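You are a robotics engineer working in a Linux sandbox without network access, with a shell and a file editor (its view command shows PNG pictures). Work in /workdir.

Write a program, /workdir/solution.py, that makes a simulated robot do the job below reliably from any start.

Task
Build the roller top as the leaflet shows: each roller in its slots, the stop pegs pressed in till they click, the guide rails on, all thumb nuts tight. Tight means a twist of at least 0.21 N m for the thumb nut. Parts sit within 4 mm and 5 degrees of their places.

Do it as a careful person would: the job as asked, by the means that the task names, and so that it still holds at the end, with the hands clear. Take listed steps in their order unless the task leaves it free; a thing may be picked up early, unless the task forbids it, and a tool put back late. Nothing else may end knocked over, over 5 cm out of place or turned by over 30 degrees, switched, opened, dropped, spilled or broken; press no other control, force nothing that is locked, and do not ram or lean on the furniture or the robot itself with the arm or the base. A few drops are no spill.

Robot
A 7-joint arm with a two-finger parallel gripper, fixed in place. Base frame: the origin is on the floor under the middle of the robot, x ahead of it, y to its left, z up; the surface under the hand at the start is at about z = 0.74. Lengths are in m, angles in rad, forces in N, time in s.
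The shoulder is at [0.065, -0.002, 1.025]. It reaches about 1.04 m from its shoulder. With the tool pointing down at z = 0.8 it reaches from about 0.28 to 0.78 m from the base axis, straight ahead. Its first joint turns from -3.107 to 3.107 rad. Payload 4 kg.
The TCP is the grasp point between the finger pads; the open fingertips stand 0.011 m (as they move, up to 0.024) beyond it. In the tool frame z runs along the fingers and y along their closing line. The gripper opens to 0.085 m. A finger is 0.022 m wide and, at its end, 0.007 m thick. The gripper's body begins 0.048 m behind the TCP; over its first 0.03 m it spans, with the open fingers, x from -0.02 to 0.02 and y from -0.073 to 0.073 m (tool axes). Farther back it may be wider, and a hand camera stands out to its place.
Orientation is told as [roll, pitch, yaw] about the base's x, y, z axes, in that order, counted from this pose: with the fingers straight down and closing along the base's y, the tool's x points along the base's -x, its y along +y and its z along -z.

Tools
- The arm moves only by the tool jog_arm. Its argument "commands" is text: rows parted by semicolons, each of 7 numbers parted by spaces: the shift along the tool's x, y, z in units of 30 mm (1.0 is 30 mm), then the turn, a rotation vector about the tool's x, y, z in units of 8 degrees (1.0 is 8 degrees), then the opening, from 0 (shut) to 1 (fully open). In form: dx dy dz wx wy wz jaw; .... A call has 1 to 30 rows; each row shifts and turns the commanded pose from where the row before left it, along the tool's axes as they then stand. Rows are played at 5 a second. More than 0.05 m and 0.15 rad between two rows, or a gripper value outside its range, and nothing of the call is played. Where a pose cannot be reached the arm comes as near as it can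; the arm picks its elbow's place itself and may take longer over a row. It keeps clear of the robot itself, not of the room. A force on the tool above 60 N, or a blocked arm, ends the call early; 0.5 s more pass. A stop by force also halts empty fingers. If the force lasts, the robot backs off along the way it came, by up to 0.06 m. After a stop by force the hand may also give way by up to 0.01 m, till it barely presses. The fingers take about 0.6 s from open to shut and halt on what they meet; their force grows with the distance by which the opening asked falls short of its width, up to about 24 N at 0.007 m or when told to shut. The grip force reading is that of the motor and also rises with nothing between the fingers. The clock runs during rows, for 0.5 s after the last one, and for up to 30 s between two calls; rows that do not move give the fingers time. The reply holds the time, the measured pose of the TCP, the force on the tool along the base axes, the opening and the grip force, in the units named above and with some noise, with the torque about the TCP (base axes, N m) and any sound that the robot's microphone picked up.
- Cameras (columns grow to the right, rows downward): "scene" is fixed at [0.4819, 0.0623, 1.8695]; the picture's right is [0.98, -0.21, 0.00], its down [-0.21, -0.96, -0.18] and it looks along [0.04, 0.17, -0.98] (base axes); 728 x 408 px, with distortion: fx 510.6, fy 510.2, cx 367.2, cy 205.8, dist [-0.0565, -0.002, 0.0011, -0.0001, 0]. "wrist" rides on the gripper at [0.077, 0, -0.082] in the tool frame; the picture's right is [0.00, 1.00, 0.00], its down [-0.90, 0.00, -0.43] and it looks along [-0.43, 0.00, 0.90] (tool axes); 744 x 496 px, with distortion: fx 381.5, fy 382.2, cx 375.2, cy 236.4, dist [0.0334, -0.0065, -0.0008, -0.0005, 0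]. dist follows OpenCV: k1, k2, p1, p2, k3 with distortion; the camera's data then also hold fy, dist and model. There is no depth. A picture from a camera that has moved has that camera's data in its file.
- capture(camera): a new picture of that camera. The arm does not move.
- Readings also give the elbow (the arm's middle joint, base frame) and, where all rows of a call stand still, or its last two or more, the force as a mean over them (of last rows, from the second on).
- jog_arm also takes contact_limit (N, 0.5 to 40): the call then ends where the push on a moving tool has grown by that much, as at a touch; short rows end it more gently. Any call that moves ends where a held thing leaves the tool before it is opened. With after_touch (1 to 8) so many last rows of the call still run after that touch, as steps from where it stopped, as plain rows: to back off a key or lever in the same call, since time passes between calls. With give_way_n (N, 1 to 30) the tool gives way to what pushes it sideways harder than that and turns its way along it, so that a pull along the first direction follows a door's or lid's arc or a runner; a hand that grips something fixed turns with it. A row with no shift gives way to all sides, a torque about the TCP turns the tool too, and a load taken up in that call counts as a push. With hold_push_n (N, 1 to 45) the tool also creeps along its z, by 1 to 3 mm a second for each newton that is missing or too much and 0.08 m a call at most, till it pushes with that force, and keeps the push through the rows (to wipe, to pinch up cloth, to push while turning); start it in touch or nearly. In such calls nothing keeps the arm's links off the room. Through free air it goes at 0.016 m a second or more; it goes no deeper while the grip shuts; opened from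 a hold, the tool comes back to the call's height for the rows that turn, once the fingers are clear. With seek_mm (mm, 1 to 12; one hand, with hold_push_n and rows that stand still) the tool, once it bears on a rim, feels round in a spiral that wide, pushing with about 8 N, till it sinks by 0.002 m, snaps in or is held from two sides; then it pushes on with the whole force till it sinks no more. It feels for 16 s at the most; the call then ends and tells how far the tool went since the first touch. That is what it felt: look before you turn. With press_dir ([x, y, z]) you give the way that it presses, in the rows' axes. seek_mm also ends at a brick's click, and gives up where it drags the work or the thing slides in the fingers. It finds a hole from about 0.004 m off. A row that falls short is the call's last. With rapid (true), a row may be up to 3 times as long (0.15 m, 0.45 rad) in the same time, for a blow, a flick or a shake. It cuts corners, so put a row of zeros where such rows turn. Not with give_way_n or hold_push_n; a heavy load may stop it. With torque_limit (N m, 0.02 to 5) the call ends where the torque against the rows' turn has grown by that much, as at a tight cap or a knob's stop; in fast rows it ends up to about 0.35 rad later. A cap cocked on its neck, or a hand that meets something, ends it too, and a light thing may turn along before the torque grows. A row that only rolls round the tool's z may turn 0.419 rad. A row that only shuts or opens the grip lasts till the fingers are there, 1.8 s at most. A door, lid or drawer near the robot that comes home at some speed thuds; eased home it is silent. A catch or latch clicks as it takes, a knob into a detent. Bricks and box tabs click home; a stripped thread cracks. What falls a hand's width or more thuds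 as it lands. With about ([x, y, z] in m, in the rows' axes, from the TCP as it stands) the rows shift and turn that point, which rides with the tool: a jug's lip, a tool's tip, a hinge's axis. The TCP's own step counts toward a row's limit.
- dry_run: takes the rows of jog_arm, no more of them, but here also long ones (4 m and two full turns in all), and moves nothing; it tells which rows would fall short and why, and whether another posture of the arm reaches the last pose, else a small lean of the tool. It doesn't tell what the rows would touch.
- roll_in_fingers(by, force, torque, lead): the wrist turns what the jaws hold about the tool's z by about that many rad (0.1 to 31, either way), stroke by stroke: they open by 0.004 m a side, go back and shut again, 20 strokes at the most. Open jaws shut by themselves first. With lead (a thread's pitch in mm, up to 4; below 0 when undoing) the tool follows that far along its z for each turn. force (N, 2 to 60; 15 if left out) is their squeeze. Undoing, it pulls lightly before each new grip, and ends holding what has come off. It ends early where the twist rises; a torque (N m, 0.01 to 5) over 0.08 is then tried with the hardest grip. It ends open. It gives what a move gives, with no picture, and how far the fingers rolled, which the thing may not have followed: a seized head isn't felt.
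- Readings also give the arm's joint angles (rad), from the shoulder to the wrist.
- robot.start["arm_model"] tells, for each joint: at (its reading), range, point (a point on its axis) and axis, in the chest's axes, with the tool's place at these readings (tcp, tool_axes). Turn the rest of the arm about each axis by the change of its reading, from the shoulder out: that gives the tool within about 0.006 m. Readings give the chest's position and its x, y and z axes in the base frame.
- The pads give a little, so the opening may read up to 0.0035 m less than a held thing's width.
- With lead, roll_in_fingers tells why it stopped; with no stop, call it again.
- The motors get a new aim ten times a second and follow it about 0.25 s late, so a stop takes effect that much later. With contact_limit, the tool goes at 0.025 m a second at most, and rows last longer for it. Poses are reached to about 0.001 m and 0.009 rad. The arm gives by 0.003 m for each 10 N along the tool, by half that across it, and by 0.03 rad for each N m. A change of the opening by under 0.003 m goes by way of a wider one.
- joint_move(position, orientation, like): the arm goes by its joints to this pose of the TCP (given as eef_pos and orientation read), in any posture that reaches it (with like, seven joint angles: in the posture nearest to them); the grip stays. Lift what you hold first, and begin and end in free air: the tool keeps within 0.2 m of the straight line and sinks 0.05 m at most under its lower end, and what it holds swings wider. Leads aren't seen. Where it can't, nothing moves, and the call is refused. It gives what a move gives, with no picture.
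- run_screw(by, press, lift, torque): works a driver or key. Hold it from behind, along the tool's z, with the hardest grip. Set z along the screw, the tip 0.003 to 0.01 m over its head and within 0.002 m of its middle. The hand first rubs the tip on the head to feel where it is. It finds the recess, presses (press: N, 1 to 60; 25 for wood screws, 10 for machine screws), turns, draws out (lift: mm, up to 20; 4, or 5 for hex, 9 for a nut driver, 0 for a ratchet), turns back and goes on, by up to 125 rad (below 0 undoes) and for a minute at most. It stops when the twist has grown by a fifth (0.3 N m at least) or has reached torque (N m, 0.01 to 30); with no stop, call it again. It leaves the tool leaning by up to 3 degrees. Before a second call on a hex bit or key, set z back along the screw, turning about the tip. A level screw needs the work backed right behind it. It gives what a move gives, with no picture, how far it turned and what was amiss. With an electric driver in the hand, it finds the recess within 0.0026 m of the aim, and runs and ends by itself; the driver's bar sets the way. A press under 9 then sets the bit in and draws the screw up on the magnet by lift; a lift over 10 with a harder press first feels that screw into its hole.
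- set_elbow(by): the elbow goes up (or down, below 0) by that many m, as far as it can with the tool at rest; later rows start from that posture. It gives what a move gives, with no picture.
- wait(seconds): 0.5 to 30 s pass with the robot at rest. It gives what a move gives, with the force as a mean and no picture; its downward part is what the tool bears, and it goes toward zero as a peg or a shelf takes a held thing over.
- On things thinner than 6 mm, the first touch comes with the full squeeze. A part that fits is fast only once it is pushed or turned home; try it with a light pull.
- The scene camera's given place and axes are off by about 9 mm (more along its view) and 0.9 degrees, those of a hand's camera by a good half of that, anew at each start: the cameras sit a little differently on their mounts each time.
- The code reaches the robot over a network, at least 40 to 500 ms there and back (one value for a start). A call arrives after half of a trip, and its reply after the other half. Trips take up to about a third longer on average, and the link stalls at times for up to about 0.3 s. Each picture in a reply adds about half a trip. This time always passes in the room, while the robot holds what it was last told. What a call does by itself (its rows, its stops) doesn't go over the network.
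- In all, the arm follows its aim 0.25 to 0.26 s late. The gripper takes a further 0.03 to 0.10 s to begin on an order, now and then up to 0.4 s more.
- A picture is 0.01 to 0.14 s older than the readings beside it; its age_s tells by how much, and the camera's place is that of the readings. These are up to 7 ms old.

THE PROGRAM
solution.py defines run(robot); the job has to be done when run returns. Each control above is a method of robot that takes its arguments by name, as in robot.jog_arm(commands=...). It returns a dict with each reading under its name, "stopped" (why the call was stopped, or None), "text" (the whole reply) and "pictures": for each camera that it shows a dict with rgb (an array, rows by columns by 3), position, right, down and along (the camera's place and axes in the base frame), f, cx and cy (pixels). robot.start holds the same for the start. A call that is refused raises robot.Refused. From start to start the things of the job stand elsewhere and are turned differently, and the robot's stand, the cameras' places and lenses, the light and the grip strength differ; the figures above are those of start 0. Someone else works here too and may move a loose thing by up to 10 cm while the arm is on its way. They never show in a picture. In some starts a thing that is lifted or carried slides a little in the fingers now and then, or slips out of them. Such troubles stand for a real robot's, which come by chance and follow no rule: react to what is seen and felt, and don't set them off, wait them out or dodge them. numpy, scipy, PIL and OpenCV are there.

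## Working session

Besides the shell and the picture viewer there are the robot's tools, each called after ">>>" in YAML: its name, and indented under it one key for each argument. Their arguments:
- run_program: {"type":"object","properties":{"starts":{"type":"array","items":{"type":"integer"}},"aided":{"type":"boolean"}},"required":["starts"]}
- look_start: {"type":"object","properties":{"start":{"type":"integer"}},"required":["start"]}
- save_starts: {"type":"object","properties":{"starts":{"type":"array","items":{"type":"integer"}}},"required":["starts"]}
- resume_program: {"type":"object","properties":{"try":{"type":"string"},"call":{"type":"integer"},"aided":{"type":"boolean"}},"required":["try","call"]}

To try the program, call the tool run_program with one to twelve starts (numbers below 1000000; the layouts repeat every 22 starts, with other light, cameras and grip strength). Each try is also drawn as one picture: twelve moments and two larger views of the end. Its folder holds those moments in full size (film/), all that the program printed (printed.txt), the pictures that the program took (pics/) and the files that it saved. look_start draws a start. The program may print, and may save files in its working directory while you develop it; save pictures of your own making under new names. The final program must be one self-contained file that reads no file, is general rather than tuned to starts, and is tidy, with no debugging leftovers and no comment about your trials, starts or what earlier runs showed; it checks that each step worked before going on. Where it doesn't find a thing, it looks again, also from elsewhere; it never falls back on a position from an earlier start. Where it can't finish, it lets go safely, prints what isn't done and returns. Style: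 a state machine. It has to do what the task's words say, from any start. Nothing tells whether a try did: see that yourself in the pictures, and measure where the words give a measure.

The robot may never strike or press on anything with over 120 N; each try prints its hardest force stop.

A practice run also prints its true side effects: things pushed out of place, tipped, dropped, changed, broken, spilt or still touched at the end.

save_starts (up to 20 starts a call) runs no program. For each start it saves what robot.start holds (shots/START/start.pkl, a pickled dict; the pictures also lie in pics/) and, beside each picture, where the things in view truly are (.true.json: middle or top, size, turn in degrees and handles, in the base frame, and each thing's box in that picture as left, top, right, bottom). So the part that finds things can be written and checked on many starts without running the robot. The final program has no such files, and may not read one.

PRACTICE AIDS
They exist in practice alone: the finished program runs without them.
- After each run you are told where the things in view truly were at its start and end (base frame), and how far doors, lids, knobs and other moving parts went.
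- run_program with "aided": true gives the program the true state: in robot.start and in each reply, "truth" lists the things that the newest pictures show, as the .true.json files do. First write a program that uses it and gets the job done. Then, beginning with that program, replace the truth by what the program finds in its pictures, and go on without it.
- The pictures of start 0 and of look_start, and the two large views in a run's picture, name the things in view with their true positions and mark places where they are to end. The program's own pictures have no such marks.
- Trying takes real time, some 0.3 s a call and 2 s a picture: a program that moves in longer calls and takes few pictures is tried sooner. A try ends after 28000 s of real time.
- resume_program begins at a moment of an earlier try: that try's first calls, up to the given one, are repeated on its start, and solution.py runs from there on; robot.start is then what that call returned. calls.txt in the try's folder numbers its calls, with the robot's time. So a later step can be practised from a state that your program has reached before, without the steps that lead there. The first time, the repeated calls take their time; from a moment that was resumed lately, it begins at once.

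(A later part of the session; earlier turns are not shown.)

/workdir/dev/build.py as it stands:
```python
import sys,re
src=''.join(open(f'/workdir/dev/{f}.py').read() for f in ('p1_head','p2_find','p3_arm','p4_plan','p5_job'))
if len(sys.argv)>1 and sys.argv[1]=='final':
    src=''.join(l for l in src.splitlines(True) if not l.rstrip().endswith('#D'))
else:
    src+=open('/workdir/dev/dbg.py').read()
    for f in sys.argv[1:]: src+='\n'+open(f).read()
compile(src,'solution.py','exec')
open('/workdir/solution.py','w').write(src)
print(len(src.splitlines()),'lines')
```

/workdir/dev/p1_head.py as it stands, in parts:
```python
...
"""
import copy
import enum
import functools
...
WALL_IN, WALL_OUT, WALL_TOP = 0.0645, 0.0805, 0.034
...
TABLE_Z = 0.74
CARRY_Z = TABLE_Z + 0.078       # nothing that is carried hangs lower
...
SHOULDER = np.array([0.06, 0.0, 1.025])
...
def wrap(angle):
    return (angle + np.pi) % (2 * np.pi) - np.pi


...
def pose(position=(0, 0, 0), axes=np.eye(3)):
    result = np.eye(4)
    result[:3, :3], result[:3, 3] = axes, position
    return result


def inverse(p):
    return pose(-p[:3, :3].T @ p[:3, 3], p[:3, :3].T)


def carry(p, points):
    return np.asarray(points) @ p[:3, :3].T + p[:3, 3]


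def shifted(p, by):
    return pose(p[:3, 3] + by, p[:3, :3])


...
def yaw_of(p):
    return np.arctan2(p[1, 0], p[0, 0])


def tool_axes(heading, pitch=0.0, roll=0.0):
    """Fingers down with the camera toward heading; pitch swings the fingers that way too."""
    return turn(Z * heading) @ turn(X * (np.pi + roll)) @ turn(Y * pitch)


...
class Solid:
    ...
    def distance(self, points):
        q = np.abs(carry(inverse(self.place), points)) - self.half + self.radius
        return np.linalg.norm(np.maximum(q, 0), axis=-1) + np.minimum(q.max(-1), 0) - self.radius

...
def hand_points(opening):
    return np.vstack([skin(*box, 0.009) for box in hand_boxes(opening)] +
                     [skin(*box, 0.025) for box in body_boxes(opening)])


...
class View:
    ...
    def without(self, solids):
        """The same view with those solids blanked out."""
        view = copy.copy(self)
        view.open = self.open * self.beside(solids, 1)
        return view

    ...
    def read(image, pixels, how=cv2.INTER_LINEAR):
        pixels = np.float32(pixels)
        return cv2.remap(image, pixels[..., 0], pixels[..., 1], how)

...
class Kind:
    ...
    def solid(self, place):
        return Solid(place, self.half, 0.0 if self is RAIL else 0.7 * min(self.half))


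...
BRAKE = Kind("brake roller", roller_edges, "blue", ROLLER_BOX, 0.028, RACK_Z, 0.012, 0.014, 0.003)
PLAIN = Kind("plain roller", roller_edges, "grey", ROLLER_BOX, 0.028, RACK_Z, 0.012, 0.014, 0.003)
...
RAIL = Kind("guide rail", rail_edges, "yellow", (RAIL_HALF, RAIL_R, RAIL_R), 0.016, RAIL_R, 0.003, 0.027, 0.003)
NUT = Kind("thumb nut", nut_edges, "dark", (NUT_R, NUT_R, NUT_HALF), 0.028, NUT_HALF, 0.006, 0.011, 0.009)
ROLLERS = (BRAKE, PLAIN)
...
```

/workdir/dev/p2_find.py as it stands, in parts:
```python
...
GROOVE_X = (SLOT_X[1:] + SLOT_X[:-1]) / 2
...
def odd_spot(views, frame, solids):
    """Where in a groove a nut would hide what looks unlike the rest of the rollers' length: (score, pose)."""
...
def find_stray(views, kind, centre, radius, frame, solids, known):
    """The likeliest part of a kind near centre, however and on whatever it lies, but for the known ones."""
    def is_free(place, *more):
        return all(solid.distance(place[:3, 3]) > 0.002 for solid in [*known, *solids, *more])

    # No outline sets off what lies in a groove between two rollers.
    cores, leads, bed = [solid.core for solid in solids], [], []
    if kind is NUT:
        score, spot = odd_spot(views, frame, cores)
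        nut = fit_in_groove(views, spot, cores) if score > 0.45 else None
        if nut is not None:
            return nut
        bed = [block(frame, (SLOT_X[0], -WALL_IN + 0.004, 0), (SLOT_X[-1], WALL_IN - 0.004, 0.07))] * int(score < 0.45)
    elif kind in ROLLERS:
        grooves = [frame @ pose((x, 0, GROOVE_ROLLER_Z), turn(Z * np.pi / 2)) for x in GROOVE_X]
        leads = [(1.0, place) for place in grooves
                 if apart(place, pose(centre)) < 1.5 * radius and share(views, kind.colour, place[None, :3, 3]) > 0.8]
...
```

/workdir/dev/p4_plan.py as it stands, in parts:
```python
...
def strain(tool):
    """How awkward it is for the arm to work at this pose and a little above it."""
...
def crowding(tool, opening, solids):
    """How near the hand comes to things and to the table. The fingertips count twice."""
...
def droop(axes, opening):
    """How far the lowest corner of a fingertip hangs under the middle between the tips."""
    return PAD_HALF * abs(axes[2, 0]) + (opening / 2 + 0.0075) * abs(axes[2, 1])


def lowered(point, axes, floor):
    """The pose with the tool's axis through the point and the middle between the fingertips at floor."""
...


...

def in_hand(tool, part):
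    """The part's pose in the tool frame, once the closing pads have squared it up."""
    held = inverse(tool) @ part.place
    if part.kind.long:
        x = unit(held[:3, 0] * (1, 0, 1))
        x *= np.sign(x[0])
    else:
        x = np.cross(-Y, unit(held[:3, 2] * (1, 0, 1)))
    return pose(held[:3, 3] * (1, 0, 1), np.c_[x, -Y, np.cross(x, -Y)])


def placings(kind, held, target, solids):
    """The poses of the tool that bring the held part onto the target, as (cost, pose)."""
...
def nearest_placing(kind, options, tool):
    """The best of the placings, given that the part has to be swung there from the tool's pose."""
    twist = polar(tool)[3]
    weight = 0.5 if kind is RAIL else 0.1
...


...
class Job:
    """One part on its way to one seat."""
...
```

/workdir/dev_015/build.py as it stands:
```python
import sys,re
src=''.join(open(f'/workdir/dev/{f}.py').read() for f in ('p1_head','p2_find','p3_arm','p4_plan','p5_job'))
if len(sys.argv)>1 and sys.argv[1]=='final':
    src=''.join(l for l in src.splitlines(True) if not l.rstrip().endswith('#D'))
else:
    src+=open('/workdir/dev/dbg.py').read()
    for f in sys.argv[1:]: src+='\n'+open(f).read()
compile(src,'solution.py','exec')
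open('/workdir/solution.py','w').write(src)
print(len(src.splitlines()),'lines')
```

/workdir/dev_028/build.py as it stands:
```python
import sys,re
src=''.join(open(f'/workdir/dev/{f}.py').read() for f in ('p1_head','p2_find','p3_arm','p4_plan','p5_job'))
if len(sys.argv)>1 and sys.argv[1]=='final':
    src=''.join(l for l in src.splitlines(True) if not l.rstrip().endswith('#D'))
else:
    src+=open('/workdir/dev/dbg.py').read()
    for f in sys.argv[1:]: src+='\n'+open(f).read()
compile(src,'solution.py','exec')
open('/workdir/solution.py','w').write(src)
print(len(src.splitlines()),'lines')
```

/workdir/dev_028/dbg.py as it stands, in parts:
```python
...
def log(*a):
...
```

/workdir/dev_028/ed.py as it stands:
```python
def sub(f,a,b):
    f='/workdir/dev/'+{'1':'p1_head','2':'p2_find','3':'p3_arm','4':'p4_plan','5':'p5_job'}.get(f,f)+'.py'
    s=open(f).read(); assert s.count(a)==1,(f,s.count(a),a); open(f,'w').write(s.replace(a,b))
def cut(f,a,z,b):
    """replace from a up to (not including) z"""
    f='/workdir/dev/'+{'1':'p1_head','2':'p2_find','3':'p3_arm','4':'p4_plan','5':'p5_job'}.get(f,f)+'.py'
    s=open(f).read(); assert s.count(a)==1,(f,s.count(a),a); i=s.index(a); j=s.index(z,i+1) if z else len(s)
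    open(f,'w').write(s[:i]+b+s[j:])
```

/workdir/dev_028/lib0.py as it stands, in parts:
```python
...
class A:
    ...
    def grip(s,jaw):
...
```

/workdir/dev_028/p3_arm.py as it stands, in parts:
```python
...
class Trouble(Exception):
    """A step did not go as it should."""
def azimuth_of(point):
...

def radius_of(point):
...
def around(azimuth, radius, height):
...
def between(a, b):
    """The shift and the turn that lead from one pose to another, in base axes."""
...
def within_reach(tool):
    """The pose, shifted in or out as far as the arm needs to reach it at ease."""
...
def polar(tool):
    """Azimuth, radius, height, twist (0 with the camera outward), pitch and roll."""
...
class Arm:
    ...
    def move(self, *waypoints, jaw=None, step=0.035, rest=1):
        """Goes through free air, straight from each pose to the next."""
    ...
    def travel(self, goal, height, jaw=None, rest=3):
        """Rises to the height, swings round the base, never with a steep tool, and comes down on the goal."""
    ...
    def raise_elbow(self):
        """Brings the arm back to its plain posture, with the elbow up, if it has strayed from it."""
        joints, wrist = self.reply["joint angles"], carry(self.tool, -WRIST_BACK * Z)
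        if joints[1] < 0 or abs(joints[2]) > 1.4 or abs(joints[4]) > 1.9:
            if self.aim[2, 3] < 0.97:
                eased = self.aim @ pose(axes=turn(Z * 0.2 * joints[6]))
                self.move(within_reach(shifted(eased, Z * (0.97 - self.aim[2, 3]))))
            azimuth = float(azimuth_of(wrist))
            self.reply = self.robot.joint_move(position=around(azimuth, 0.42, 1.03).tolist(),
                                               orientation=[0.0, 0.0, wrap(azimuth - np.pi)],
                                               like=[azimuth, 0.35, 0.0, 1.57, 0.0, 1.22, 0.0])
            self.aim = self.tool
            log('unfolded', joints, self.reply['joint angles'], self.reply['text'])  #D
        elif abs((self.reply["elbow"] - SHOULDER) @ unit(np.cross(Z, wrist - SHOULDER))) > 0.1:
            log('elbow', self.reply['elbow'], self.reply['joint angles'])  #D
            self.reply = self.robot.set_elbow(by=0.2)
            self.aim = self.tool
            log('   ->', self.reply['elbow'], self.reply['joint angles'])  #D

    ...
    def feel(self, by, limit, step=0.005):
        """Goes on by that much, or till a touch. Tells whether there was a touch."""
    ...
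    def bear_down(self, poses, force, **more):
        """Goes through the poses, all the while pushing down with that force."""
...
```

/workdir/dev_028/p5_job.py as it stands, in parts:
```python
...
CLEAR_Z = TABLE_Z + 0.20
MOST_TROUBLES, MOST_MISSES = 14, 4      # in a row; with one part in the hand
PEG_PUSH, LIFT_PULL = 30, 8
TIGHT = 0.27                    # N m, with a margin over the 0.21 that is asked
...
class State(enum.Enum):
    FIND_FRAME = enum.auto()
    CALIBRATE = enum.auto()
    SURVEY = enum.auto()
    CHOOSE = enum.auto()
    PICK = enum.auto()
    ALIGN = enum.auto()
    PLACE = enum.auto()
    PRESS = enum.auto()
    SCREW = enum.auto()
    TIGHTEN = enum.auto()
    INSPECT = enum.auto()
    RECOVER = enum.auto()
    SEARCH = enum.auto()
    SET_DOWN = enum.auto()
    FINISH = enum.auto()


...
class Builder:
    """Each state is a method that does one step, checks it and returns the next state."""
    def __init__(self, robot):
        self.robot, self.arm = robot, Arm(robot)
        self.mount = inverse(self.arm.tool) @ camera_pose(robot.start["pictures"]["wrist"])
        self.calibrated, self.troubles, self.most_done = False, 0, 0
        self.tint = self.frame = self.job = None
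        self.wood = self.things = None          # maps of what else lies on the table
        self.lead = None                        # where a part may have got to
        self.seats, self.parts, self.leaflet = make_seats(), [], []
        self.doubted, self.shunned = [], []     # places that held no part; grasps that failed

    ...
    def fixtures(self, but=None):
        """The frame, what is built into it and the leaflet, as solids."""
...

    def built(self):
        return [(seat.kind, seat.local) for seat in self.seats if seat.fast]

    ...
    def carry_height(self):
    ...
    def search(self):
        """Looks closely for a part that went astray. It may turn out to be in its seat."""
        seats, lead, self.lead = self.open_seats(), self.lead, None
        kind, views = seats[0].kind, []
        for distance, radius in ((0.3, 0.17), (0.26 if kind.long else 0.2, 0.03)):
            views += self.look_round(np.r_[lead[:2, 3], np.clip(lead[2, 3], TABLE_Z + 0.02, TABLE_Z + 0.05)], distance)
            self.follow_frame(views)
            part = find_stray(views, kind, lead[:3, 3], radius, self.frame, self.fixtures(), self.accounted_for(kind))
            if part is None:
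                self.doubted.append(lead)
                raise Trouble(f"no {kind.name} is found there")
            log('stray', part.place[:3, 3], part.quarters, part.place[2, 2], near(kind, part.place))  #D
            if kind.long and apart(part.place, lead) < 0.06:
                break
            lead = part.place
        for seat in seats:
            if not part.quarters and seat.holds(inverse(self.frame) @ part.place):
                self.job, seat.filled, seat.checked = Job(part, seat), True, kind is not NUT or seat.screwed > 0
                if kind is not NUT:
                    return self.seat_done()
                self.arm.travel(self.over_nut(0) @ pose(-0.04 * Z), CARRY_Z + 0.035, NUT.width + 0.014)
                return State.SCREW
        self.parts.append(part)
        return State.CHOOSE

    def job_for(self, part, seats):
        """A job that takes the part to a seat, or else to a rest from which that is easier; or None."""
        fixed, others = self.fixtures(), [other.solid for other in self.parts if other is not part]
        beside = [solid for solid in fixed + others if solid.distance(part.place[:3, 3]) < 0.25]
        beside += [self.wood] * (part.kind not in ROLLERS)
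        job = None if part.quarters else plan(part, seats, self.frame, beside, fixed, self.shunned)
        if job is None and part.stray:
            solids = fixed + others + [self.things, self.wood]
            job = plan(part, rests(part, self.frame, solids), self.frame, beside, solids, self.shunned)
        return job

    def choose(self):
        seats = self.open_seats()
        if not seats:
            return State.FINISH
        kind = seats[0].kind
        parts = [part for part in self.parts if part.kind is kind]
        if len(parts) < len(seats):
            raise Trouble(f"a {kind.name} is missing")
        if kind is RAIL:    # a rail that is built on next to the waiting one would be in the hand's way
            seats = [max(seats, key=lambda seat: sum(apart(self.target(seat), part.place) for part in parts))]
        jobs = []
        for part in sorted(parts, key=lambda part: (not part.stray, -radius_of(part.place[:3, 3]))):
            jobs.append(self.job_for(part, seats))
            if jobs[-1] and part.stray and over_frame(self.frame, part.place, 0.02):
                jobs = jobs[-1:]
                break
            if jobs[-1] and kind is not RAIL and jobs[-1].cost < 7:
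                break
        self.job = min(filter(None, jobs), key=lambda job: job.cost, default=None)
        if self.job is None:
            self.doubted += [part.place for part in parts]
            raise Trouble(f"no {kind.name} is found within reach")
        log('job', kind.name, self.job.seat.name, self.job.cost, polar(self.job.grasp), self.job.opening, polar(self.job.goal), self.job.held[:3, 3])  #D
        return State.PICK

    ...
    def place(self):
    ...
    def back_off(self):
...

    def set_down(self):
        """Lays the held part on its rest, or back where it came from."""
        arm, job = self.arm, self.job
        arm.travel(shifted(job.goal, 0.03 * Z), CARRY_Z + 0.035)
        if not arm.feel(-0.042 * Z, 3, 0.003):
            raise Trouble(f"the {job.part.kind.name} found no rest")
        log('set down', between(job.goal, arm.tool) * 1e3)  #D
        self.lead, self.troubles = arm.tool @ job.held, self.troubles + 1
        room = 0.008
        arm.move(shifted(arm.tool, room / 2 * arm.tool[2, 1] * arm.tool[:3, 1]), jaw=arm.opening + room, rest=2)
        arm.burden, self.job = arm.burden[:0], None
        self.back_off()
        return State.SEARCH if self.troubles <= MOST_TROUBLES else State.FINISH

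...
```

```bash
cd /workdir; for s in 330 331; do echo "#### $s"; awk '/DROPPED/{f=1} f' runs/029_start$s/log.txt | grep -E 'DROPPED|spot|groove| stray | job|TROUBLE|set down|TIGHT ' | sed 's/  */ /g' | cut -c1-200 | head -48; done
```

```text
#### 330
 390.4 DROPPED thumb nut [0.0204 0.0338 0.0858] 0
 390.4 TROUBLE injected
 403.7 spot [0.27 0.28 0.25 0.87 0.27 0.29] [0.004 0.0367 0.037]
 403.7 groove 33.50 0.703
 403.7 stray [0.6632 0.3428 0.7789] 1 0.1959 (true-est [-0.2 -0.8 0.1] 55.00 79)
 417.6 spot [0.27 0.28 0.26 0.93 0.25 0.28] [0.004 0.0367 0.037]
 417.6 groove 73.50 0.713
 417.6 stray [0.6632 0.3427 0.7794] 1 0.2303 (true-est [-0.2 -0.7 -0.4] 55.00 79)
 417.6 job thumb nut the table 5.73 [0.5306 0.6897 0.7963 -1.18 0.6676 0] 0.034 [0.1804 0.5366 0.7656 -1.81 -0.6708 0] [-0.0022 0 0.0197]
 444.7 set down [-0.2502 0.1206 -0.0776 -0.9675 -3.09 -0.0113]
 458.9 spot [0.15 0.18 0.27 0.19 0.21 0.24] [-0.04 -0.0489 0.037]
 458.9 stray [0.5895 0.111 0.7474] 0 1.00 (true-est [-0.5 0 0.6] 8.00 0)
 473.0 spot [0.15 0.18 0.28 0.18 0.19 0.22] [-0.04 -0.0489 0.037]
 473.0 stray [0.5894 0.1109 0.7482] 0 1.00 (true-est [-0.4 0.1 -0.2] 8.00 0)
 473.0 job thumb nut the front right stud 0.4097 [0.2065 0.5409 0.7659 -0.8685 0 0] 0.046 [0.283 0.6598 0.8162 -0.9463 -0 0] [0 0 0.0177]
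 615.7 TIGHT (-0.06 -0.04 0.37) 42.90 None
 617.9 job thumb nut the rear left stud 0.426 [1.20 0.4868 0.7658 -1.20 0 -0] 0.046 [0.7187 0.6921 0.8162 -1.38 -0 0] [0 -0 0.0177]
 641.1 DROPPED thumb nut [-0.1001 0.0268 0.0845] 0
 641.1 TROUBLE injected
 654.8 spot [0.29 0.79 0.32 0.22 0.22 0.19] [-0.084 0.0489 0.037]
 654.8 groove 52.50 0.8832
 654.8 stray [0.5969 0.4001 0.7772] 2 -0.7808 (true-est [0.1 -0.1 -0.2] -10.00 141)
 667.8 spot [0.29 0.89 0.28 0.23 0.2 0.18] [-0.084 0.0489 0.037]
 667.8 groove 89.00 0.8397
 667.8 stray [0.5968 0.4001 0.7773] 2 -0.7941 (true-est [0.2 -0.1 -0.3] -10.00 141)
 667.8 job thumb nut the table 12.18 [0.6411 0.6694 0.8006 -1.31 0.0534 0] 0.034 [0.1708 0.5403 0.7708 1.61 0.9708 0] [-0.0008 0 0.0233]
 684.9 TROUBLE the fingers did not close on the thumb nut
 698.4 spot [0.3 0.93 0.3 0.23 0.19 0.19] [-0.084 0.0489 0.037]
 698.4 groove 23.50 0.6715
 698.4 stray [0.5988 0.4036 0.7749] 1 -0.5719 (true-est [0.2 0.4 -1.90] 9.00 122)
 711.3 spot [0.29 0.99 0.27 0.24 0.19 0.16] [-0.084 0.0489 0.037]
 711.3 groove 49.00 0.6828
 711.3 stray [0.5984 0.404 0.7748] 1 -0.6041 (true-est [0.6 0 -1.80] 9.00 122)
 711.3 job thumb nut the rear left stud 0.4186 [1.08 0.4555 0.7662 -1.34 -0 -0] 0.046 [0.7187 0.6924 0.8162 -1.38 -0 0] [0 0 0.0177]
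 735.1 DROPPED thumb nut [-0.0815 -0.0087 0.0866] 0.0002
 735.1 TROUBLE injected
 747.9 spot [0.31 0.61 0.29 0.27 0.28 0.33] [-0.084 0.0489 0.037]
 747.9 groove 18.00 0.625
 747.9 stray [0.5979 0.4038 0.7752] 1 -0.3094 (true-est [1.10 0.2 -2.20] 9.00 121)
 760.9 spot [0.31 0.66 0.26 0.28 0.23 0.23] [-0.084 0.0489 0.037]
 760.9 groove 49.00 0.6914
 760.9 stray [0.5981 0.4037 0.7745] 1 -0.6364 (true-est [0.9 0.3 -1.50] 9.00 121)
 760.9 job thumb nut the rear left stud 0.4206 [1.31 0.4298 0.7661 -1.31 0 -0] 0.046 [0.7188 0.6923 0.8162 -1.38 -0 0] [0 -0 0.0177]
 785.8 DROPPED thumb nut [-0.071 -0.0206 0.0859] 0
 785.8 TROUBLE injected
 798.7 spot [0.31 0.61 0.31 0.25 0.28 0.31] [-0.084 0.0183 0.037]
 798.7 groove 0 0.5
 798.7 TROUBLE no thumb nut is found there
#### 331
 415.8 DROPPED thumb nut [-0.0358 -0.0274 0.0881] 0
 415.8 TROUBLE injected
 428.3 spot [0.21 0.2 0.64 0.19 0.18 0.16] [-0.04 -0.0214 0.037]
 428.3 groove 66.00 0.8548
 428.3 stray [0.4668 -0.4027 0.7765] 0 0.7846 (true-est [0.2 0.7 0.5] -164.00 37)
 440.8 spot [0.19 0.18 0.72 0.17 0.19 0.18] [-0.04 -0.0214 0.037]
 440.8 groove 119.00 0.7807
 440.8 stray [0.4672 -0.4022 0.7768] 0 0.8739 (true-est [-0.2 0.2 0.2] -164.00 37)
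 440.8 job thumb nut the front left stud 4.20 [-0.7567 0.5724 0.7956 -1.58 0.6076 0] 0.034 [-1.01 0.696 0.8212 -1.30 0.1 0] [-0.0001 0 0.0228]
 606.6 TIGHT (-0.02 0.2 -0.25) 44.50 stopped in row 8: the torque grew by the amount asked; the commanded pose is now the measured one
 608.7 job thumb nut the rear left stud 0.449 [-0.314 0.5496 0.7665 1.36 -0 0] 0.046 [-0.6396 0.6745 0.8162 1.47 -0 0] [0 0 0.0177]
 629.8 DROPPED thumb nut [-0.0688 0.0108 0.0887] 0
 629.8 TROUBLE injected
 642.2 spot [0.21 0.55 0.28 0.17 0.17 0.14] [-0.084 0.0153 0.037]
 642.2 groove 41.50 0.7005
 642.2 stray [0.5312 -0.3918 0.7772] 1 0.5357 (true-est [-2.20 -1.20 -4.20] -52.00 115)
 654.9 spot [0.17 0.68 0.24 0.17 0.24 0.13] [-0.084 0.0183 0.037]
 654.9 groove 63.50 0.7361
 654.9 stray [0.5292 -0.3938 0.7751] 1 -0.5921 (true-est [-0.2 0.8 -2.10] -52.00 115)
 654.9 job thumb nut the table 11.89 [-0.6845 0.6127 0.7884 -1.59 0.7837 0] 0.046 [-0.0425 0.6 0.7726 -1.57 0.15 -0] [-0.0035 0 0.0153]
 685.7 set down [-1.06 -0.0186 -2.28 -5.00 0.2009 0.8011]
 698.8 spot [0.05 0 0 0 0 0] [-0.128 -0.0489 0.037]
 698.8 stray [0.6586 -0.023 0.7534] 1 0.1377 (true-est [0.4 0 -0.4] -1.00 85)
 715.0 spot [0.05 0 0 0 0 0] [-0.128 -0.0489 0.037]
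 715.0 stray [0.6587 -0.0229 0.7535] 1 0.1439 (true-est [0.3 -0.1 -0.5] -1.00 85)
 715.0 job thumb nut the table 0.6966 [-0.0157 0.5998 0.7666 -1.63 0.7556 0] 0.046 [-0.0577 0.5973 0.7668 -1.81 -0.6708 0] [0.0009 -0 0.0188]
 746.2 set down [0.2339 0.8396 -1.20 -1.92 -3.51 1.88]
 760.1 spot [0.04 0 0 0 0 0] [-0.128 -0.0489 0.037]
 760.1 stray [0.6596 -0.0238 0.7478] 0 1.00 (true-est [0.4 -0.2 0.2] 4.00 0)
 773.7 spot [0.04 0 0 0 0 0] [-0.128 -0.0489 0.037]
 773.7 stray [0.6597 -0.0236 0.7481] 0 1.00 (true-est [0.3 -0.4 -0.1] 4.00 0)
 773.7 job thumb nut the rear left stud 0.4431 [-0.0393 0.6002 0.7658 1.47 -0 0] 0.046 [-0.6389 0.6747 0.8162 1.47 -0 0] [0 0 0.0177]
 908.5 TIGHT (-0.05 0.09 -0.31) 45.10 stopped in row 11: the torque grew by the amount asked; the commanded pose is now the measured one
 910.7 job thumb nut the front right stud 0.5393 [-0.3814 0.4735 0.7661 -1.19 -0 0] 0.046 [-1.08 0.557 0.8162 -1.23 -0 0] [0 0 0.0177]
 931.5 DROPPED thumb nut [0.0984 0.0212 0.087] 0.0002
 931.5 TROUBLE injected
 944.0 spot [0.16 0.18 0.18 0.22 0.24 0.62] [0.092 0.0275 0.037]
 944.0 groove 64.50 0.8308
 944.0 stray [0.4105 -0.5319 0.7771] 0 0.8103 (true-est [0.5 0.9 -0.1] 68.00 39)
 956.8 spot [0.16 0.19 0.16 0.19 0.24 0.67] [0.092 0.0275 0.037]
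 956.8 groove 87.00 0.7277
 956.8 stray [0.4108 -0.5315 0.7768] 0 0.779 (true-est [0.2 0.5 0.2] 68.00 39)
 956.8 job thumb nut the front right stud 3.27 [-0.9705 0.6339 0.7906 -1.32 0.6777 0] 0.046 [-1.08 0.558 0.8162 -1.23 -0 0] [0 0 0.0177]
1088.5 TIGHT (-0.18 0.01 0.2) 44.60 None
1091.0 job thumb nut the rear right stud 0.5839 [-0.1182 0.4469 0.7667 1.43 0 0] 0.046 [-0.6119 0.5312 0.8162 1.44 -0 0] [0 0 0.0177]
1116.4 DROPPED thumb nut [0.0217 0.0406 0.0872] 0
1116.4 TROUBLE injected
1128.9 spot [0.2 0.2 0.23 0.92 0.18 0.19] [0.004 0.0458 0.037]
```

```bash
cd /workdir; grep -n -m1 'found no way' runs/029_start334/log.txt; n=$(grep -n -m1 'found no way' runs/029_start334/log.txt | cut -d: -f1); sed -n "$((n-42)),$((n+6))p" runs/029_start334/log.txt | grep -v 'foot\|leaning' | sed 's/  */ /g' | cut -c1-220; cat dev/dbg.py
```

```text
1556:1743.4 TROUBLE it found no way there; nothing moved
1704.9 == PICK (thumb nut the front right stud)
1713.4 . [0.2378 0.3701 0.9473] e [-0.7 0.9 -0.7 0.4 0.4 1.10] F [-0.7 0.6 -0.5] T [-0.03 0 -0.01] o 0.0469 0 
1718.6 . [-0.0661 0.2462 0.8461] e [-1.80 -0.2 0.2 -2.50 3.70 1.00] F [-0.3 0.3 -0.2] T [-0.04 -0.02 -0.03] o 0.0469 0.2 
1718.6 picture 170
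1718.6 part 0.2029 14 [5.20 -8.28 0.0521 -0 -0 -0] (true-est [464.90 193.80 49.80] 119.00 0)
1718.6 TROUBLE the thumb nut is not where it was
1718.6 == RECOVER (thumb nut the front right stud)
1720.2 . [-0.0661 0.246 0.8448] e [0 -0.2 -1.30 -1.70 1.00 -0] F [-0.2 0.1 0] T [0 -0.02 -0.01] o 0.0549 0 
1721.5 . [-0.063 0.2529 0.8808] e [-0.5 0.6 0.4 0.5 0.8 0.8] F [-1.10 -0.5 -0.3] T [0.03 0.02 -0.02] o 0.0549 0.1 
1721.5 == SEARCH None
1725.6 . [-0.0948 0.3571 0.9533] e [0.5 -1.00 0.3 4.50 2.40 -4.30] F [0.2 0.1 0.2] T [-0.01 0.04 0] o 0.0853 0 
1725.6 picture 171
1725.6 elbow (0.0993 0.1637 1.41) (1.39 0.421 -0.913 1.84 0.492 1.08 -1.80)
1725.6 -> (0.0993 0.1637 1.41) (1.39 0.421 -0.913 1.84 0.492 1.08 -1.80)
1731.0 . [-0.1486 0.3567 0.9519] e [-0.4 0.2 -1.10 -0.9 -6.30 -0.3] F [0.1 0.1 -0.2] T [0.05 0 -0.03] o 0.0853 0 
1731.0 picture 172
1731.0 elbow (0.1391 0.2292 1.37) (1.27 0.634 -1.30 1.83 0.728 1.14 -0.705)
1731.0 -> (0.1018 0.1791 1.40) (1.40 0.463 -0.993 1.83 0.492 1.00 -0.478)
1737.0 . [-0.1759 0.3117 0.9542] e [-0.3 0.5 1.20 1.20 2.60 5.00] F [0 0 0] T [-0.01 0.02 -0.02] o 0.0853 0 
1737.0 picture 173
1737.0 frame (0 0 0) 0 [0 0 0 0 0 0]
1737.0 spot [0 0 0 0 0 0] [-0.128 -0.0489 0.037]
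1737.0 stray? thumb nut 0.4271 [0.09 0.2646 0.802] -0.5 [0.0888 0.2673 0.8011] 1 -2.498e-09
1737.0 stray? thumb nut 0.3958 [-0.126 0.0876 0.75] -12.00 [-0.1352 0.084 0.7502] 1 3.898e-08
1737.0 stray? thumb nut 0.3912 [-0.147 0.1236 0.789] -7.50 [-0.1505 0.1205 0.791] 1 1.95e-09
1737.0 stray? thumb nut 0.3898 [0.096 0.2526 0.776] -14.50 [0.1005 0.2528 0.7818] 1 -9.159e-08
1737.0 TROUBLE no thumb nut is found there
1737.0 == RECOVER None
1743.4 . [-0.1709 0.314 0.9887] e [1.60 1.10 -0.3 -6.60 0.7 0.6] F [0 1.10 -0.2] T [0.03 0 0] o 0.0853 0.1 
1743.4 == SURVEY None
1743.4 TROUBLE it found no way there; nothing moved
1743.4 == RECOVER None
1745.1 . [-0.1674 0.313 1.02] e [0.1 -2.40 0.1 0 0 0] F [0 -0.1 0.3] T [0 0 -0.03] o 0.0853 0.1 
1745.1 == SURVEY None
1745.1 TROUBLE it found no way there; nothing moved
1745.1 == RECOVER None
1746.7 . [-0.1664 0.3159 1.06] e [-2.40 1.50 -0.5 -0.9 -0.4 0.1] F [-0.3 0.4 0.5] T [0.03 -0.04 -0.02] o 0.0853 0.2 


# DEBUG
import pickle, time
_L = open('log.txt', 'w')
_NOW = [0.0]
def _f(x):
    if isinstance(x, (float, np.floating)): return '%.4g' % x if abs(x) < 1 else '%.2f' % x
    if isinstance(x, np.ndarray): return '[' + ' '.join(_f(v) for v in x.round(4).ravel()) + ']'
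    if isinstance(x, (list, tuple)): return '(' + ' '.join(_f(v) for v in x) + ')'
    return str(x)
def log(*a):
    print('%6.1f' % _NOW[0], *[_f(x) for x in a], file=_L, flush=True)
def trace(arm, limits):
    r = arm.reply; _NOW[0] = r['time_s']
    log('      .', limits or '', np.array(r['eef_pos']), 'e', (between(arm.aim, arm.tool) * 1e3).round(1), 'F', arm.force.round(1), 'T', np.array(r['wrist_torque']), 'o', r['opening'], r['grasp_force'], r.get('heard', ''), (r['stopped'] or '')[:200])
_N = [0]
def keep(view, reply, builder):
    _N[0] += 1
    job = builder.job
    pickle.dump(dict(picture={k: v for k, v in view.picture.items() if k != 'rgb'}, png=cv2.imencode('.png', view.picture['rgb'][:, :, ::-1])[1], tool=view.tool, opening=view.opening,
                     mount=builder.mount, tint=builder.tint, frame=builder.frame, truth=reply.get('truth'), held=job and job.held, kind=job and job.part.kind.name,
                     place=job and job.part.place, filled=[s.filled for s in builder.seats]), open('v%03d.pkl' % _N[0], 'wb'))
    log('picture', _N[0])
    _T[0] = reply.get('truth') or []
_T = [[]]
def near(kind, place):
    ts = [t for t in _T[0] if t['name'] == kind.name]
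    if not ts: return ''
    t = min(ts, key=lambda t: np.linalg.norm(t['centre'] - place[:3, 3]))
    return 'true-est', ((t['centre'] - place[:3, 3]) * 1e3).round(1), t['yaw'], t.get('tilt')
```

```bash
cd /workdir; python3 - <<'E'
exec(open('dev/ed.py').read())
sub('2','score, spot = odd_spot(views, frame, cores)','score, spot = odd_spot([view.without(known) for view in views], frame, cores)')
sub('2','''        return all(solid.distance(place[:3, 3]) > 0.002 for solid in [*known, *solids, *more])
''','''        point = place[:3, 3]
        return radius_of(point) > 0.25 and abs(azimuth_of(point) - azimuth_of(frame[:3, 3])) < 1.45 and \\
            all(solid.distance(point) > 0.002 for solid in [*known, *solids, *more])
''')
sub('3','''            azimuth = float(azimuth_of(wrist))
            self.reply = self.robot.joint_move(position=around(azimuth, 0.42, 1.03).tolist(),
                                               orientation=[0.0, 0.0, wrap(azimuth - np.pi)],
                                               like=[azimuth, 0.35, 0.0, 1.57, 0.0, 1.22, 0.0])
''','''            azimuth = float(np.clip(azimuth_of(wrist), -1.3, 1.3))
            with contextlib.suppress(self.robot.Refused):
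                self.reply = self.robot.joint_move(position=around(azimuth, 0.42, 1.03).tolist(),
                                                   orientation=[0.0, 0.0, wrap(azimuth - np.pi)],
                                                   like=[azimuth, 0.35, 0.0, 1.57, 0.0, 1.22, 0.0])
''')
sub('1','import copy\n','import contextlib\nimport copy\n')
sub('4','''def in_hand(tool, part):''','''def drawing(part, solids):
    """How to draw a part sideways into more room: the pose with the shut fingers on its top, and the shift."""
    middle, aside = part.place[:3, 3], part.place[:3, 1]
    spine = carry(part.place, np.linspace(-X, X, 5) * 0.04 * part.kind.long) + 0.004 * Z
    way = max((aside, -aside), key=lambda way: np.min([s.distance(spine + 0.02 * way) for s in solids], 0).mean())
    top, heading = middle[2] + part.kind.width / 2, np.arctan2(way[1], way[0])
    options = []
    for quarter, pitch, roll, ahead in itertools.product(range(4), (0, 0.2, 0.4), (-0.2, 0, 0.2), (-0.002, 0.004)):
        axes = tool_axes(heading + quarter * np.pi / 2, pitch, roll)
        tool = lowered(np.r_[middle[:2], top] + ahead * way, axes, top + droop(axes, 0))
        options.append((strain(tool) + crowding(tool, 0, solids) + quarter % 2 + 8 * (pitch + abs(roll)), tool))
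    cost, tool = min(options, key=lambda option: option[0])
    log('drawing', cost, polar(tool), way)  #D
    if cost > 12:
        raise Trouble(f"the {part.kind.name} is out of the fingers' reach")
    return tool, 0.024 * way


def in_hand(tool, part):''')
sub('5','    SET_DOWN = enum.auto()\n','    DRAW_CLEAR = enum.auto()\n    SET_DOWN = enum.auto()\n')
sub('5','''MOST_TROUBLES, MOST_MISSES = 14, 4      # in a row; with one part in the hand
''','''MOST_TROUBLES = 14                      # in a row
MOST_MISSES, MOST_DRAWS = 4, 3          # with one part
''')
sub('5','self.calibrated, self.troubles, self.most_done = False, 0, 0','self.calibrated = False\n        self.troubles = self.draws = self.most_done = 0')
sub('5','''    def built(self):''','''    def beside(self, part):
        """The solids round a loose part."""
        solids = self.fixtures() + [other.solid for other in self.parts if other is not part]
        return [solid for solid in solids if solid.distance(part.place[:3, 3]) < 0.25]

    def built(self):''')
sub('5','''        fixed, others = self.fixtures(), [other.solid for other in self.parts if other is not part]
        beside = [solid for solid in fixed + others if solid.distance(part.place[:3, 3]) < 0.25]
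        beside += [self.wood] * (part.kind not in ROLLERS)
''','''        fixed, beside = self.fixtures(), self.beside(part) + [self.wood] * (part.kind not in ROLLERS)
''')
sub('5','solids = fixed + others + [self.things, self.wood]','solids = fixed + [other.solid for other in self.parts if other is not part] + [self.things, self.wood]')
sub('5','''    def choose(self):''','''    def cramped(self, job):
        hand = carry(job.grasp, hand_points(round(job.opening, 3)))
        return job.part.stray and any(solid.distance(hand).min() < -0.001 for solid in self.beside(job.part))

    def choose(self):''')
sub('5','''        jobs = []
        for part in sorted(parts, key=lambda part: (not part.stray, -radius_of(part.place[:3, 3]))):
''','''        parts.sort(key=lambda part: (not part.stray, -radius_of(part.place[:3, 3])))
        jobs = []
        for part in parts:
''')
sub('5','''        if self.job is None:
            self.doubted +=''','''        if parts[0].stray and self.draws < MOST_DRAWS and (self.job is None or self.cramped(self.job)):
            self.job = self.job or Job(parts[0], seats[0])
            return State.DRAW_CLEAR
        self.draws = 0
        if self.job is None:
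            self.doubted +=''')
sub('5','''    def set_down(self):''','''    def draw_clear(self):
        """Draws a part away from what it lies against, so that a finger fits between."""
        arm, part = self.arm, self.job.part
        self.parts.remove(part)
        self.draws += 1
        tool, shift = drawing(part, self.beside(part))
        arm.travel(shifted(tool, 0.012 * Z), CARRY_Z + 0.035, 0)
        if not arm.feel(-0.022 * Z, 3, 0.003):
            raise Trouble(f"the {part.kind.name} is not felt under the fingers")
        arm.bear_down([shifted(arm.aim, step * shift) for step in np.linspace(0, 1, 12)], 4)
        self.back_off()
        self.job, self.lead = None, shifted(part.place, shift / 2)
        return State.SEARCH

    def set_down(self):''')
E
cat > dev/x_cramp.py <<'E'
_align = Builder.align
_cnt = {}
def _drop_align(self):
    arm, job, kind = self.arm, self.job, self.job.part.kind
    if not hasattr(self, '_rng'):
        self._rng = np.random.default_rng(int(abs(self.frame[0, 3]) * 1e6))
    rng, F = self._rng, self.frame
    if job.part.stray or job.misses:
        return _align(self)
    _cnt[kind] = _cnt.get(kind, 0) + 1
    if kind is NUT and _cnt[kind] >= 2:
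        spot = carry(F, (rng.choice(GROOVE_X) + rng.uniform(-.015, .015), rng.choice([-1, 1]) * .046, 0))
        h = self.carry_height()
        goal = shifted(job.goal, np.r_[(spot - (job.goal @ job.held)[:3, 3])[:2], h - job.goal[2, 3]])
        arm.travel(within_reach(goal), h, rest=0)
        arm.grip(kind.width + 0.006); arm.grip(0)
    elif (kind is PLAIN and _cnt[kind] == 5) or (kind is BRAKE and _cnt[kind] == 2) or (kind is RAIL and _cnt[kind] == 2):
        s = -np.sign(F[:3, 1] @ (F[:3, 3] - SHOULDER))
        target = F @ pose((rng.uniform(-.05, .05), s * (WALL_OUT + kind.width / 2 + 0.024), kind.width / 2 + .001))
        goal = nearest_placing(kind, placings(kind, job.held, target, []), arm.tool)[1]
        if goal is None or min(p.solid.distance(carry(F, (0, s * .13, .008))) for p in self.parts) < .022: return _align(self)
        arm.travel(shifted(goal, .04 * Z), CARRY_Z + .035); arm.feel(-.04 * Z, 3)
        arm.grip(kind.width + 0.006); arm.move(shifted(arm.aim, .05 * Z)); arm.grip(0)
        ts = [lowered(carry(target, (0, s * (kind.width / 2 + .016), 0)), tool_axes(yaw_of(F) + a), TABLE_Z + .009) for a in (0, np.pi)]
        t = min(ts, key=strain); arm.burden = arm.burden[:0]
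        arm.travel(shifted(t, .035 * Z), CARRY_Z + .035); arm.feel(-.035 * Z, 3)
        arm.feel(-s * F[:3, 1] * 0.036, 2, 0.001); arm.move(shifted(arm.aim, s * F[:3, 1] * .004 + .05 * Z))
    else:
        return _align(self)
    log('DROPPED', kind.name, carry(inverse(self.frame), (arm.tool @ job.held)[:3, 3]), arm.opening)
    raise Trouble('injected')
Builder.align = _drop_align
E
python3 - <<'E'
exec(open('/workdir/dev/ed.py').read())
sub('5',"log('stray', part.place[:3, 3],","log('stray', carry(inverse(self.frame), part.place[:3, 3]),")
E
python3 dev/build.py dev/x_cramp.py; python3 dev/undef.py | tail -4
```

```text
2052 lines
unused local near work_home
unused: ['run', 'time']
unused methods: ['__init__', '__init__', '__init__', '__init__', 'find_frame', 'calibrate', 'survey', 'search', 'choose', 'pick', 'press', 'screw', 'tighten', 'inspect', 'recover', 'draw_clear', 'set_down']
long lines [1554, 1571, 1663, 1717, 2004, 2009, 2010, 2011, 2037, 2041, 2044]
```

>>> run_program:
  starts: [330,333,335]
  aided: true

```text
start 330: the program ran to its end; ended at 2715 s after 1066 calls; force stops 0; side effects: none; picture: runs/030_start330/film.png
truly, at the start (base frame, m): roller frame middle [0.637, 0.32, 0.77], turned -38.0 degrees; plain roller middle [0.317, 0.574, 0.76], turned -45.0 degrees; plain roller middle [0.402, 0.489, 0.76], turned -45.0 degrees; plain roller middle [0.814, 0.149, 0.76], turned -29.0 degrees; brake roller middle [0.444, 0.446, 0.76], turned -45.0 degrees; plain roller middle [0.919, 0.091, 0.76], turned -29.0 degrees; plain roller middle [0.36, 0.531, 0.76], turned -45.0 degrees; brake roller middle [0.867, 0.12, 0.76], turned -29.0 degrees; guide rail middle [0.506, 0.128, 0.748], turned -43.0 degrees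; guide rail middle [0.549, 0.169, 0.748], turned -44.0 degrees; thumb nut middle [0.234, 0.454, 0.748], turned 50.0 degrees; thumb nut middle [0.266, 0.598, 0.748], turned 110.0 degrees; thumb nut middle [0.274, 0.401, 0.748], turned 167.0 degrees; thumb nut middle [0.172, 0.414, 0.748], turned 137.0 degrees; stop peg middle [0.452, 0.107, 0.765], turned 168.0 degrees; roller rest middle [0.382, 0.509, 0.745], turned -45.0 degrees
truly, at the end (base frame, m): roller frame middle [0.637, 0.32, 0.77], turned -38.0 degrees; plain roller middle [0.519, 0.412, 0.764], turned -38.0 degrees; plain roller middle [0.588, 0.357, 0.764], turned -38.0 degrees; plain roller middle [0.553, 0.386, 0.764], turned -38.0 degrees; brake roller middle [0.727, 0.249, 0.764], turned -38.0 degrees; plain roller middle [0.693, 0.277, 0.764], turned -38.0 degrees; plain roller middle [0.657, 0.303, 0.764], turned -38.0 degrees; brake roller middle [0.624, 0.331, 0.764], turned -38.0 degrees; guide rail middle [0.593, 0.263, 0.782], turned -38.0 degrees; guide rail middle [0.682, 0.377, 0.782], turned -38.0 degrees; thumb nut middle [0.783, 0.298, 0.798], turned -86.0 degrees; thumb nut middle [0.581, 0.456, 0.798], turned 35.0 degrees; thumb nut middle [0.549, 0.343, 0.761], turned 52.0 degrees; thumb nut middle [0.693, 0.184, 0.798], turned 5.0 degrees; stop peg middle [0.779, 0.244, 0.777], turned -170.0 degrees; stop peg middle [0.744, 0.2, 0.777], turned 25.0 degrees
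truly, parts that move: teal gift box left front ear turns from 90 (shut) to 0 (open) degrees: -0 at the start, -0 to -0 on the way, -0 at the end
ALIGN: injected
ALIGN: injected
SEARCH: no plain roller is found there
PICK: the fingers met something on their way to the plain roller
ALIGN: injected
ALIGN: injected
ALIGN: injected
PICK: the thumb nut is not where it was
SEARCH: no thumb nut is found there
SEARCH: no thumb nut is found there
PICK: the thumb nut is not where it was
SEARCH: no thumb nut is found there
SEARCH: no thumb nut is found there
SEARCH: no thumb nut is found there
SEARCH: no thumb nut is found there
SEARCH: no thumb nut is found there
SEARCH: no thumb nut is found there
SEARCH: no thumb nut is found there
SEARCH: no thumb nut is found there
SEARCH: no thumb nut is found there
SEARCH: no thumb nut is found there
SEARCH: no thumb nut is found there
SEARCH: no thumb nut is found there
Not done: the thumb nut for the rear right stud

start 333: the program ran to its end; ended at 2334 s after 1010 calls; force stops 0; side effects: none; picture: runs/030_start333/film.png
truly, at the start (base frame, m): roller frame middle [0.547, 0.298, 0.77], turned -46.0 degrees; plain roller middle [0.245, 0.594, 0.76], turned -26.0 degrees; plain roller middle [0.353, 0.541, 0.76], turned -26.0 degrees; plain roller middle [0.771, 0.139, 0.76], turned -47.0 degrees; brake roller middle [0.407, 0.515, 0.76], turned -26.0 degrees; plain roller middle [0.853, 0.051, 0.76], turned -47.0 degrees; plain roller middle [0.299, 0.567, 0.76], turned -26.0 degrees; brake roller middle [0.812, 0.095, 0.76], turned -47.0 degrees; guide rail middle [0.457, 0.039, 0.748], turned -44.0 degrees; guide rail middle [0.333, 0.274, 0.748], turned 140.0 degrees; thumb nut middle [0.319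, 0.37, 0.748], turned -62.0 degrees; thumb nut middle [0.172, 0.487, 0.748], turned -19.0 degrees; thumb nut middle [0.133, 0.435, 0.748], turned -38.0 degrees; thumb nut middle [0.221, 0.461, 0.748], turned -147.0 degrees; stop peg middle [0.464, 0.128, 0.765], turned -44.0 degrees; stop peg middle [0.649, 0.103, 0.765], turned -130.0 degrees
truly, at the end (base frame, m): roller frame middle [0.547, 0.298, 0.77], turned -46.0 degrees; plain roller middle [0.441, 0.405, 0.764], turned -46.0 degrees; plain roller middle [0.565, 0.281, 0.764], turned -46.0 degrees; plain roller middle [0.472, 0.373, 0.764], turned -46.0 degrees; brake roller middle [0.626, 0.216, 0.764], turned -46.0 degrees; plain roller middle [0.597, 0.248, 0.764], turned -46.0 degrees; plain roller middle [0.503, 0.341, 0.764], turned -46.0 degrees; brake roller middle [0.533, 0.31, 0.764], turned -46.0 degrees; guide rail middle [0.495, 0.247, 0.782], turned -46.0 degrees; guide rail middle [0.599, 0.349, 0.782], turned 134.0 degrees; thumb nut middle [0.584, 0.156, 0.798], turned -142.0 degrees; thumb nut middle [0.688, 0.257, 0.798], turned -103.0 degrees; thumb nut middle [0.405, 0.339, 0.798], turned 9.0 degrees; thumb nut middle [0.509, 0.44, 0.798], turned 172.0 degrees; stop peg middle [0.637, 0.165, 0.777], turned -45.0 degrees; stop peg middle [0.677, 0.204, 0.777], turned -116.0 degrees
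ALIGN: injected
ALIGN: injected
ALIGN: the arm was stopped: stopped in row 8: the held thing left the tool; the commanded pose is now the measured one
PLACE: the thumb nut did not go into the rear left stud
ALIGN: injected
PICK: the fingers did not close on the thumb nut
ALIGN: injected
PICK: the fingers did not close on the thumb nut
SEARCH: no thumb nut is found there
PICK: the thumb nut is not where it was
SEARCH: no thumb nut is found there
PICK: the thumb nut is not where it was
PLACE: the thumb nut did not go into the rear right stud
PICK: the thumb nut did not come up with the hand
PICK: the fingers met something on their way to the thumb nut
PICK: the thumb nut is not where it was
The roller top is built.

start 335: the program ran to its end; ended at 2426 s after 920 calls; force stops 0; side effects: none; picture: runs/030_start335/film.png
truly, at the start (base frame, m): roller frame middle [0.565, 0.25, 0.77], turned -49.0 degrees; plain roller middle [0.223, 0.508, 0.76], turned -31.0 degrees; plain roller middle [0.326, 0.446, 0.76], turned -31.0 degrees; plain roller middle [0.79, 0.087, 0.76], turned -66.0 degrees; brake roller middle [0.378, 0.415, 0.76], turned -31.0 degrees; plain roller middle [0.838, -0.023, 0.76], turned -66.0 degrees; plain roller middle [0.275, 0.477, 0.76], turned -31.0 degrees; brake roller middle [0.814, 0.032, 0.76], turned -66.0 degrees; guide rail middle [0.402, 0.076, 0.748], turned -45.0 degrees; guide rail middle [0.402, 0.118, 0.748], turned -45.0 degrees; thumb nut middle [0.341, 0.276, 0.748], turned -3.0 degrees; thumb nut middle [0.056, 0.471, 0.748], turned 100.0 degrees; thumb nut middle [0.365, 0.054, 0.748], turned -137.0 degrees; thumb nut middle [0.415, 0.204, 0.748], turned -78.0 degrees; stop peg middle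 [0.779, -0.16, 0.765], turned -168.0 degrees; stop peg middle [0.658, -0.197, 0.765], turned 118.0 degrees
truly, at the end (base frame, m): roller frame middle [0.565, 0.25, 0.77], turned -49.0 degrees; plain roller middle [0.466, 0.362, 0.764], turned -49.0 degrees; plain roller middle [0.583, 0.23, 0.764], turned -49.0 degrees; plain roller middle [0.495, 0.33, 0.764], turned 131.0 degrees; brake roller middle [0.64, 0.163, 0.764], turned 131.0 degrees; plain roller middle [0.612, 0.197, 0.764], turned -49.0 degrees; plain roller middle [0.525, 0.296, 0.764], turned 131.0 degrees; brake roller middle [0.554, 0.264, 0.764], turned -49.0 degrees; guide rail middle [0.511, 0.202, 0.782], turned -49.0 degrees; guide rail middle [0.62, 0.297, 0.782], turned -49.0 degrees; thumb nut middle [0.594, 0.105, 0.798], turned -90.0 degrees; thumb nut middle [0.704, 0.201, 0.798], turned -16.0 degrees; thumb nut middle [0.501, 0.306, 0.781], turned -54.0 degrees; thumb nut middle [0.536, 0.394, 0.798], turned 1.0 degrees; stop peg middle [0.647, 0.112, 0.777], turned 144.0 degrees; leaflet middle [0.726, 0.448, 0.873], turned -52.0 degrees
ALIGN: injected
ALIGN: injected
PICK: the fingers met something on their way to the guide rail
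ALIGN: injected
ALIGN: injected
ALIGN: injected
PICK: the fingers did not close on the thumb nut
PICK: the fingers did not close on the thumb nut
SEARCH: no thumb nut is found there
PICK: the thumb nut is not where it was
SEARCH: no thumb nut is found there
PICK: the thumb nut is not where it was
SEARCH: no thumb nut is found there
PICK: the fingers did not close on the thumb nut
SEARCH: no thumb nut is found there
PICK: the fingers did not close on the thumb nut
SEARCH: no thumb nut is found there
CHOOSE: a thumb nut is missing
PICK: the fingers did not close on the thumb nut
SEARCH: no thumb nut is found there
Not done: the thumb nut for the rear right stud
```

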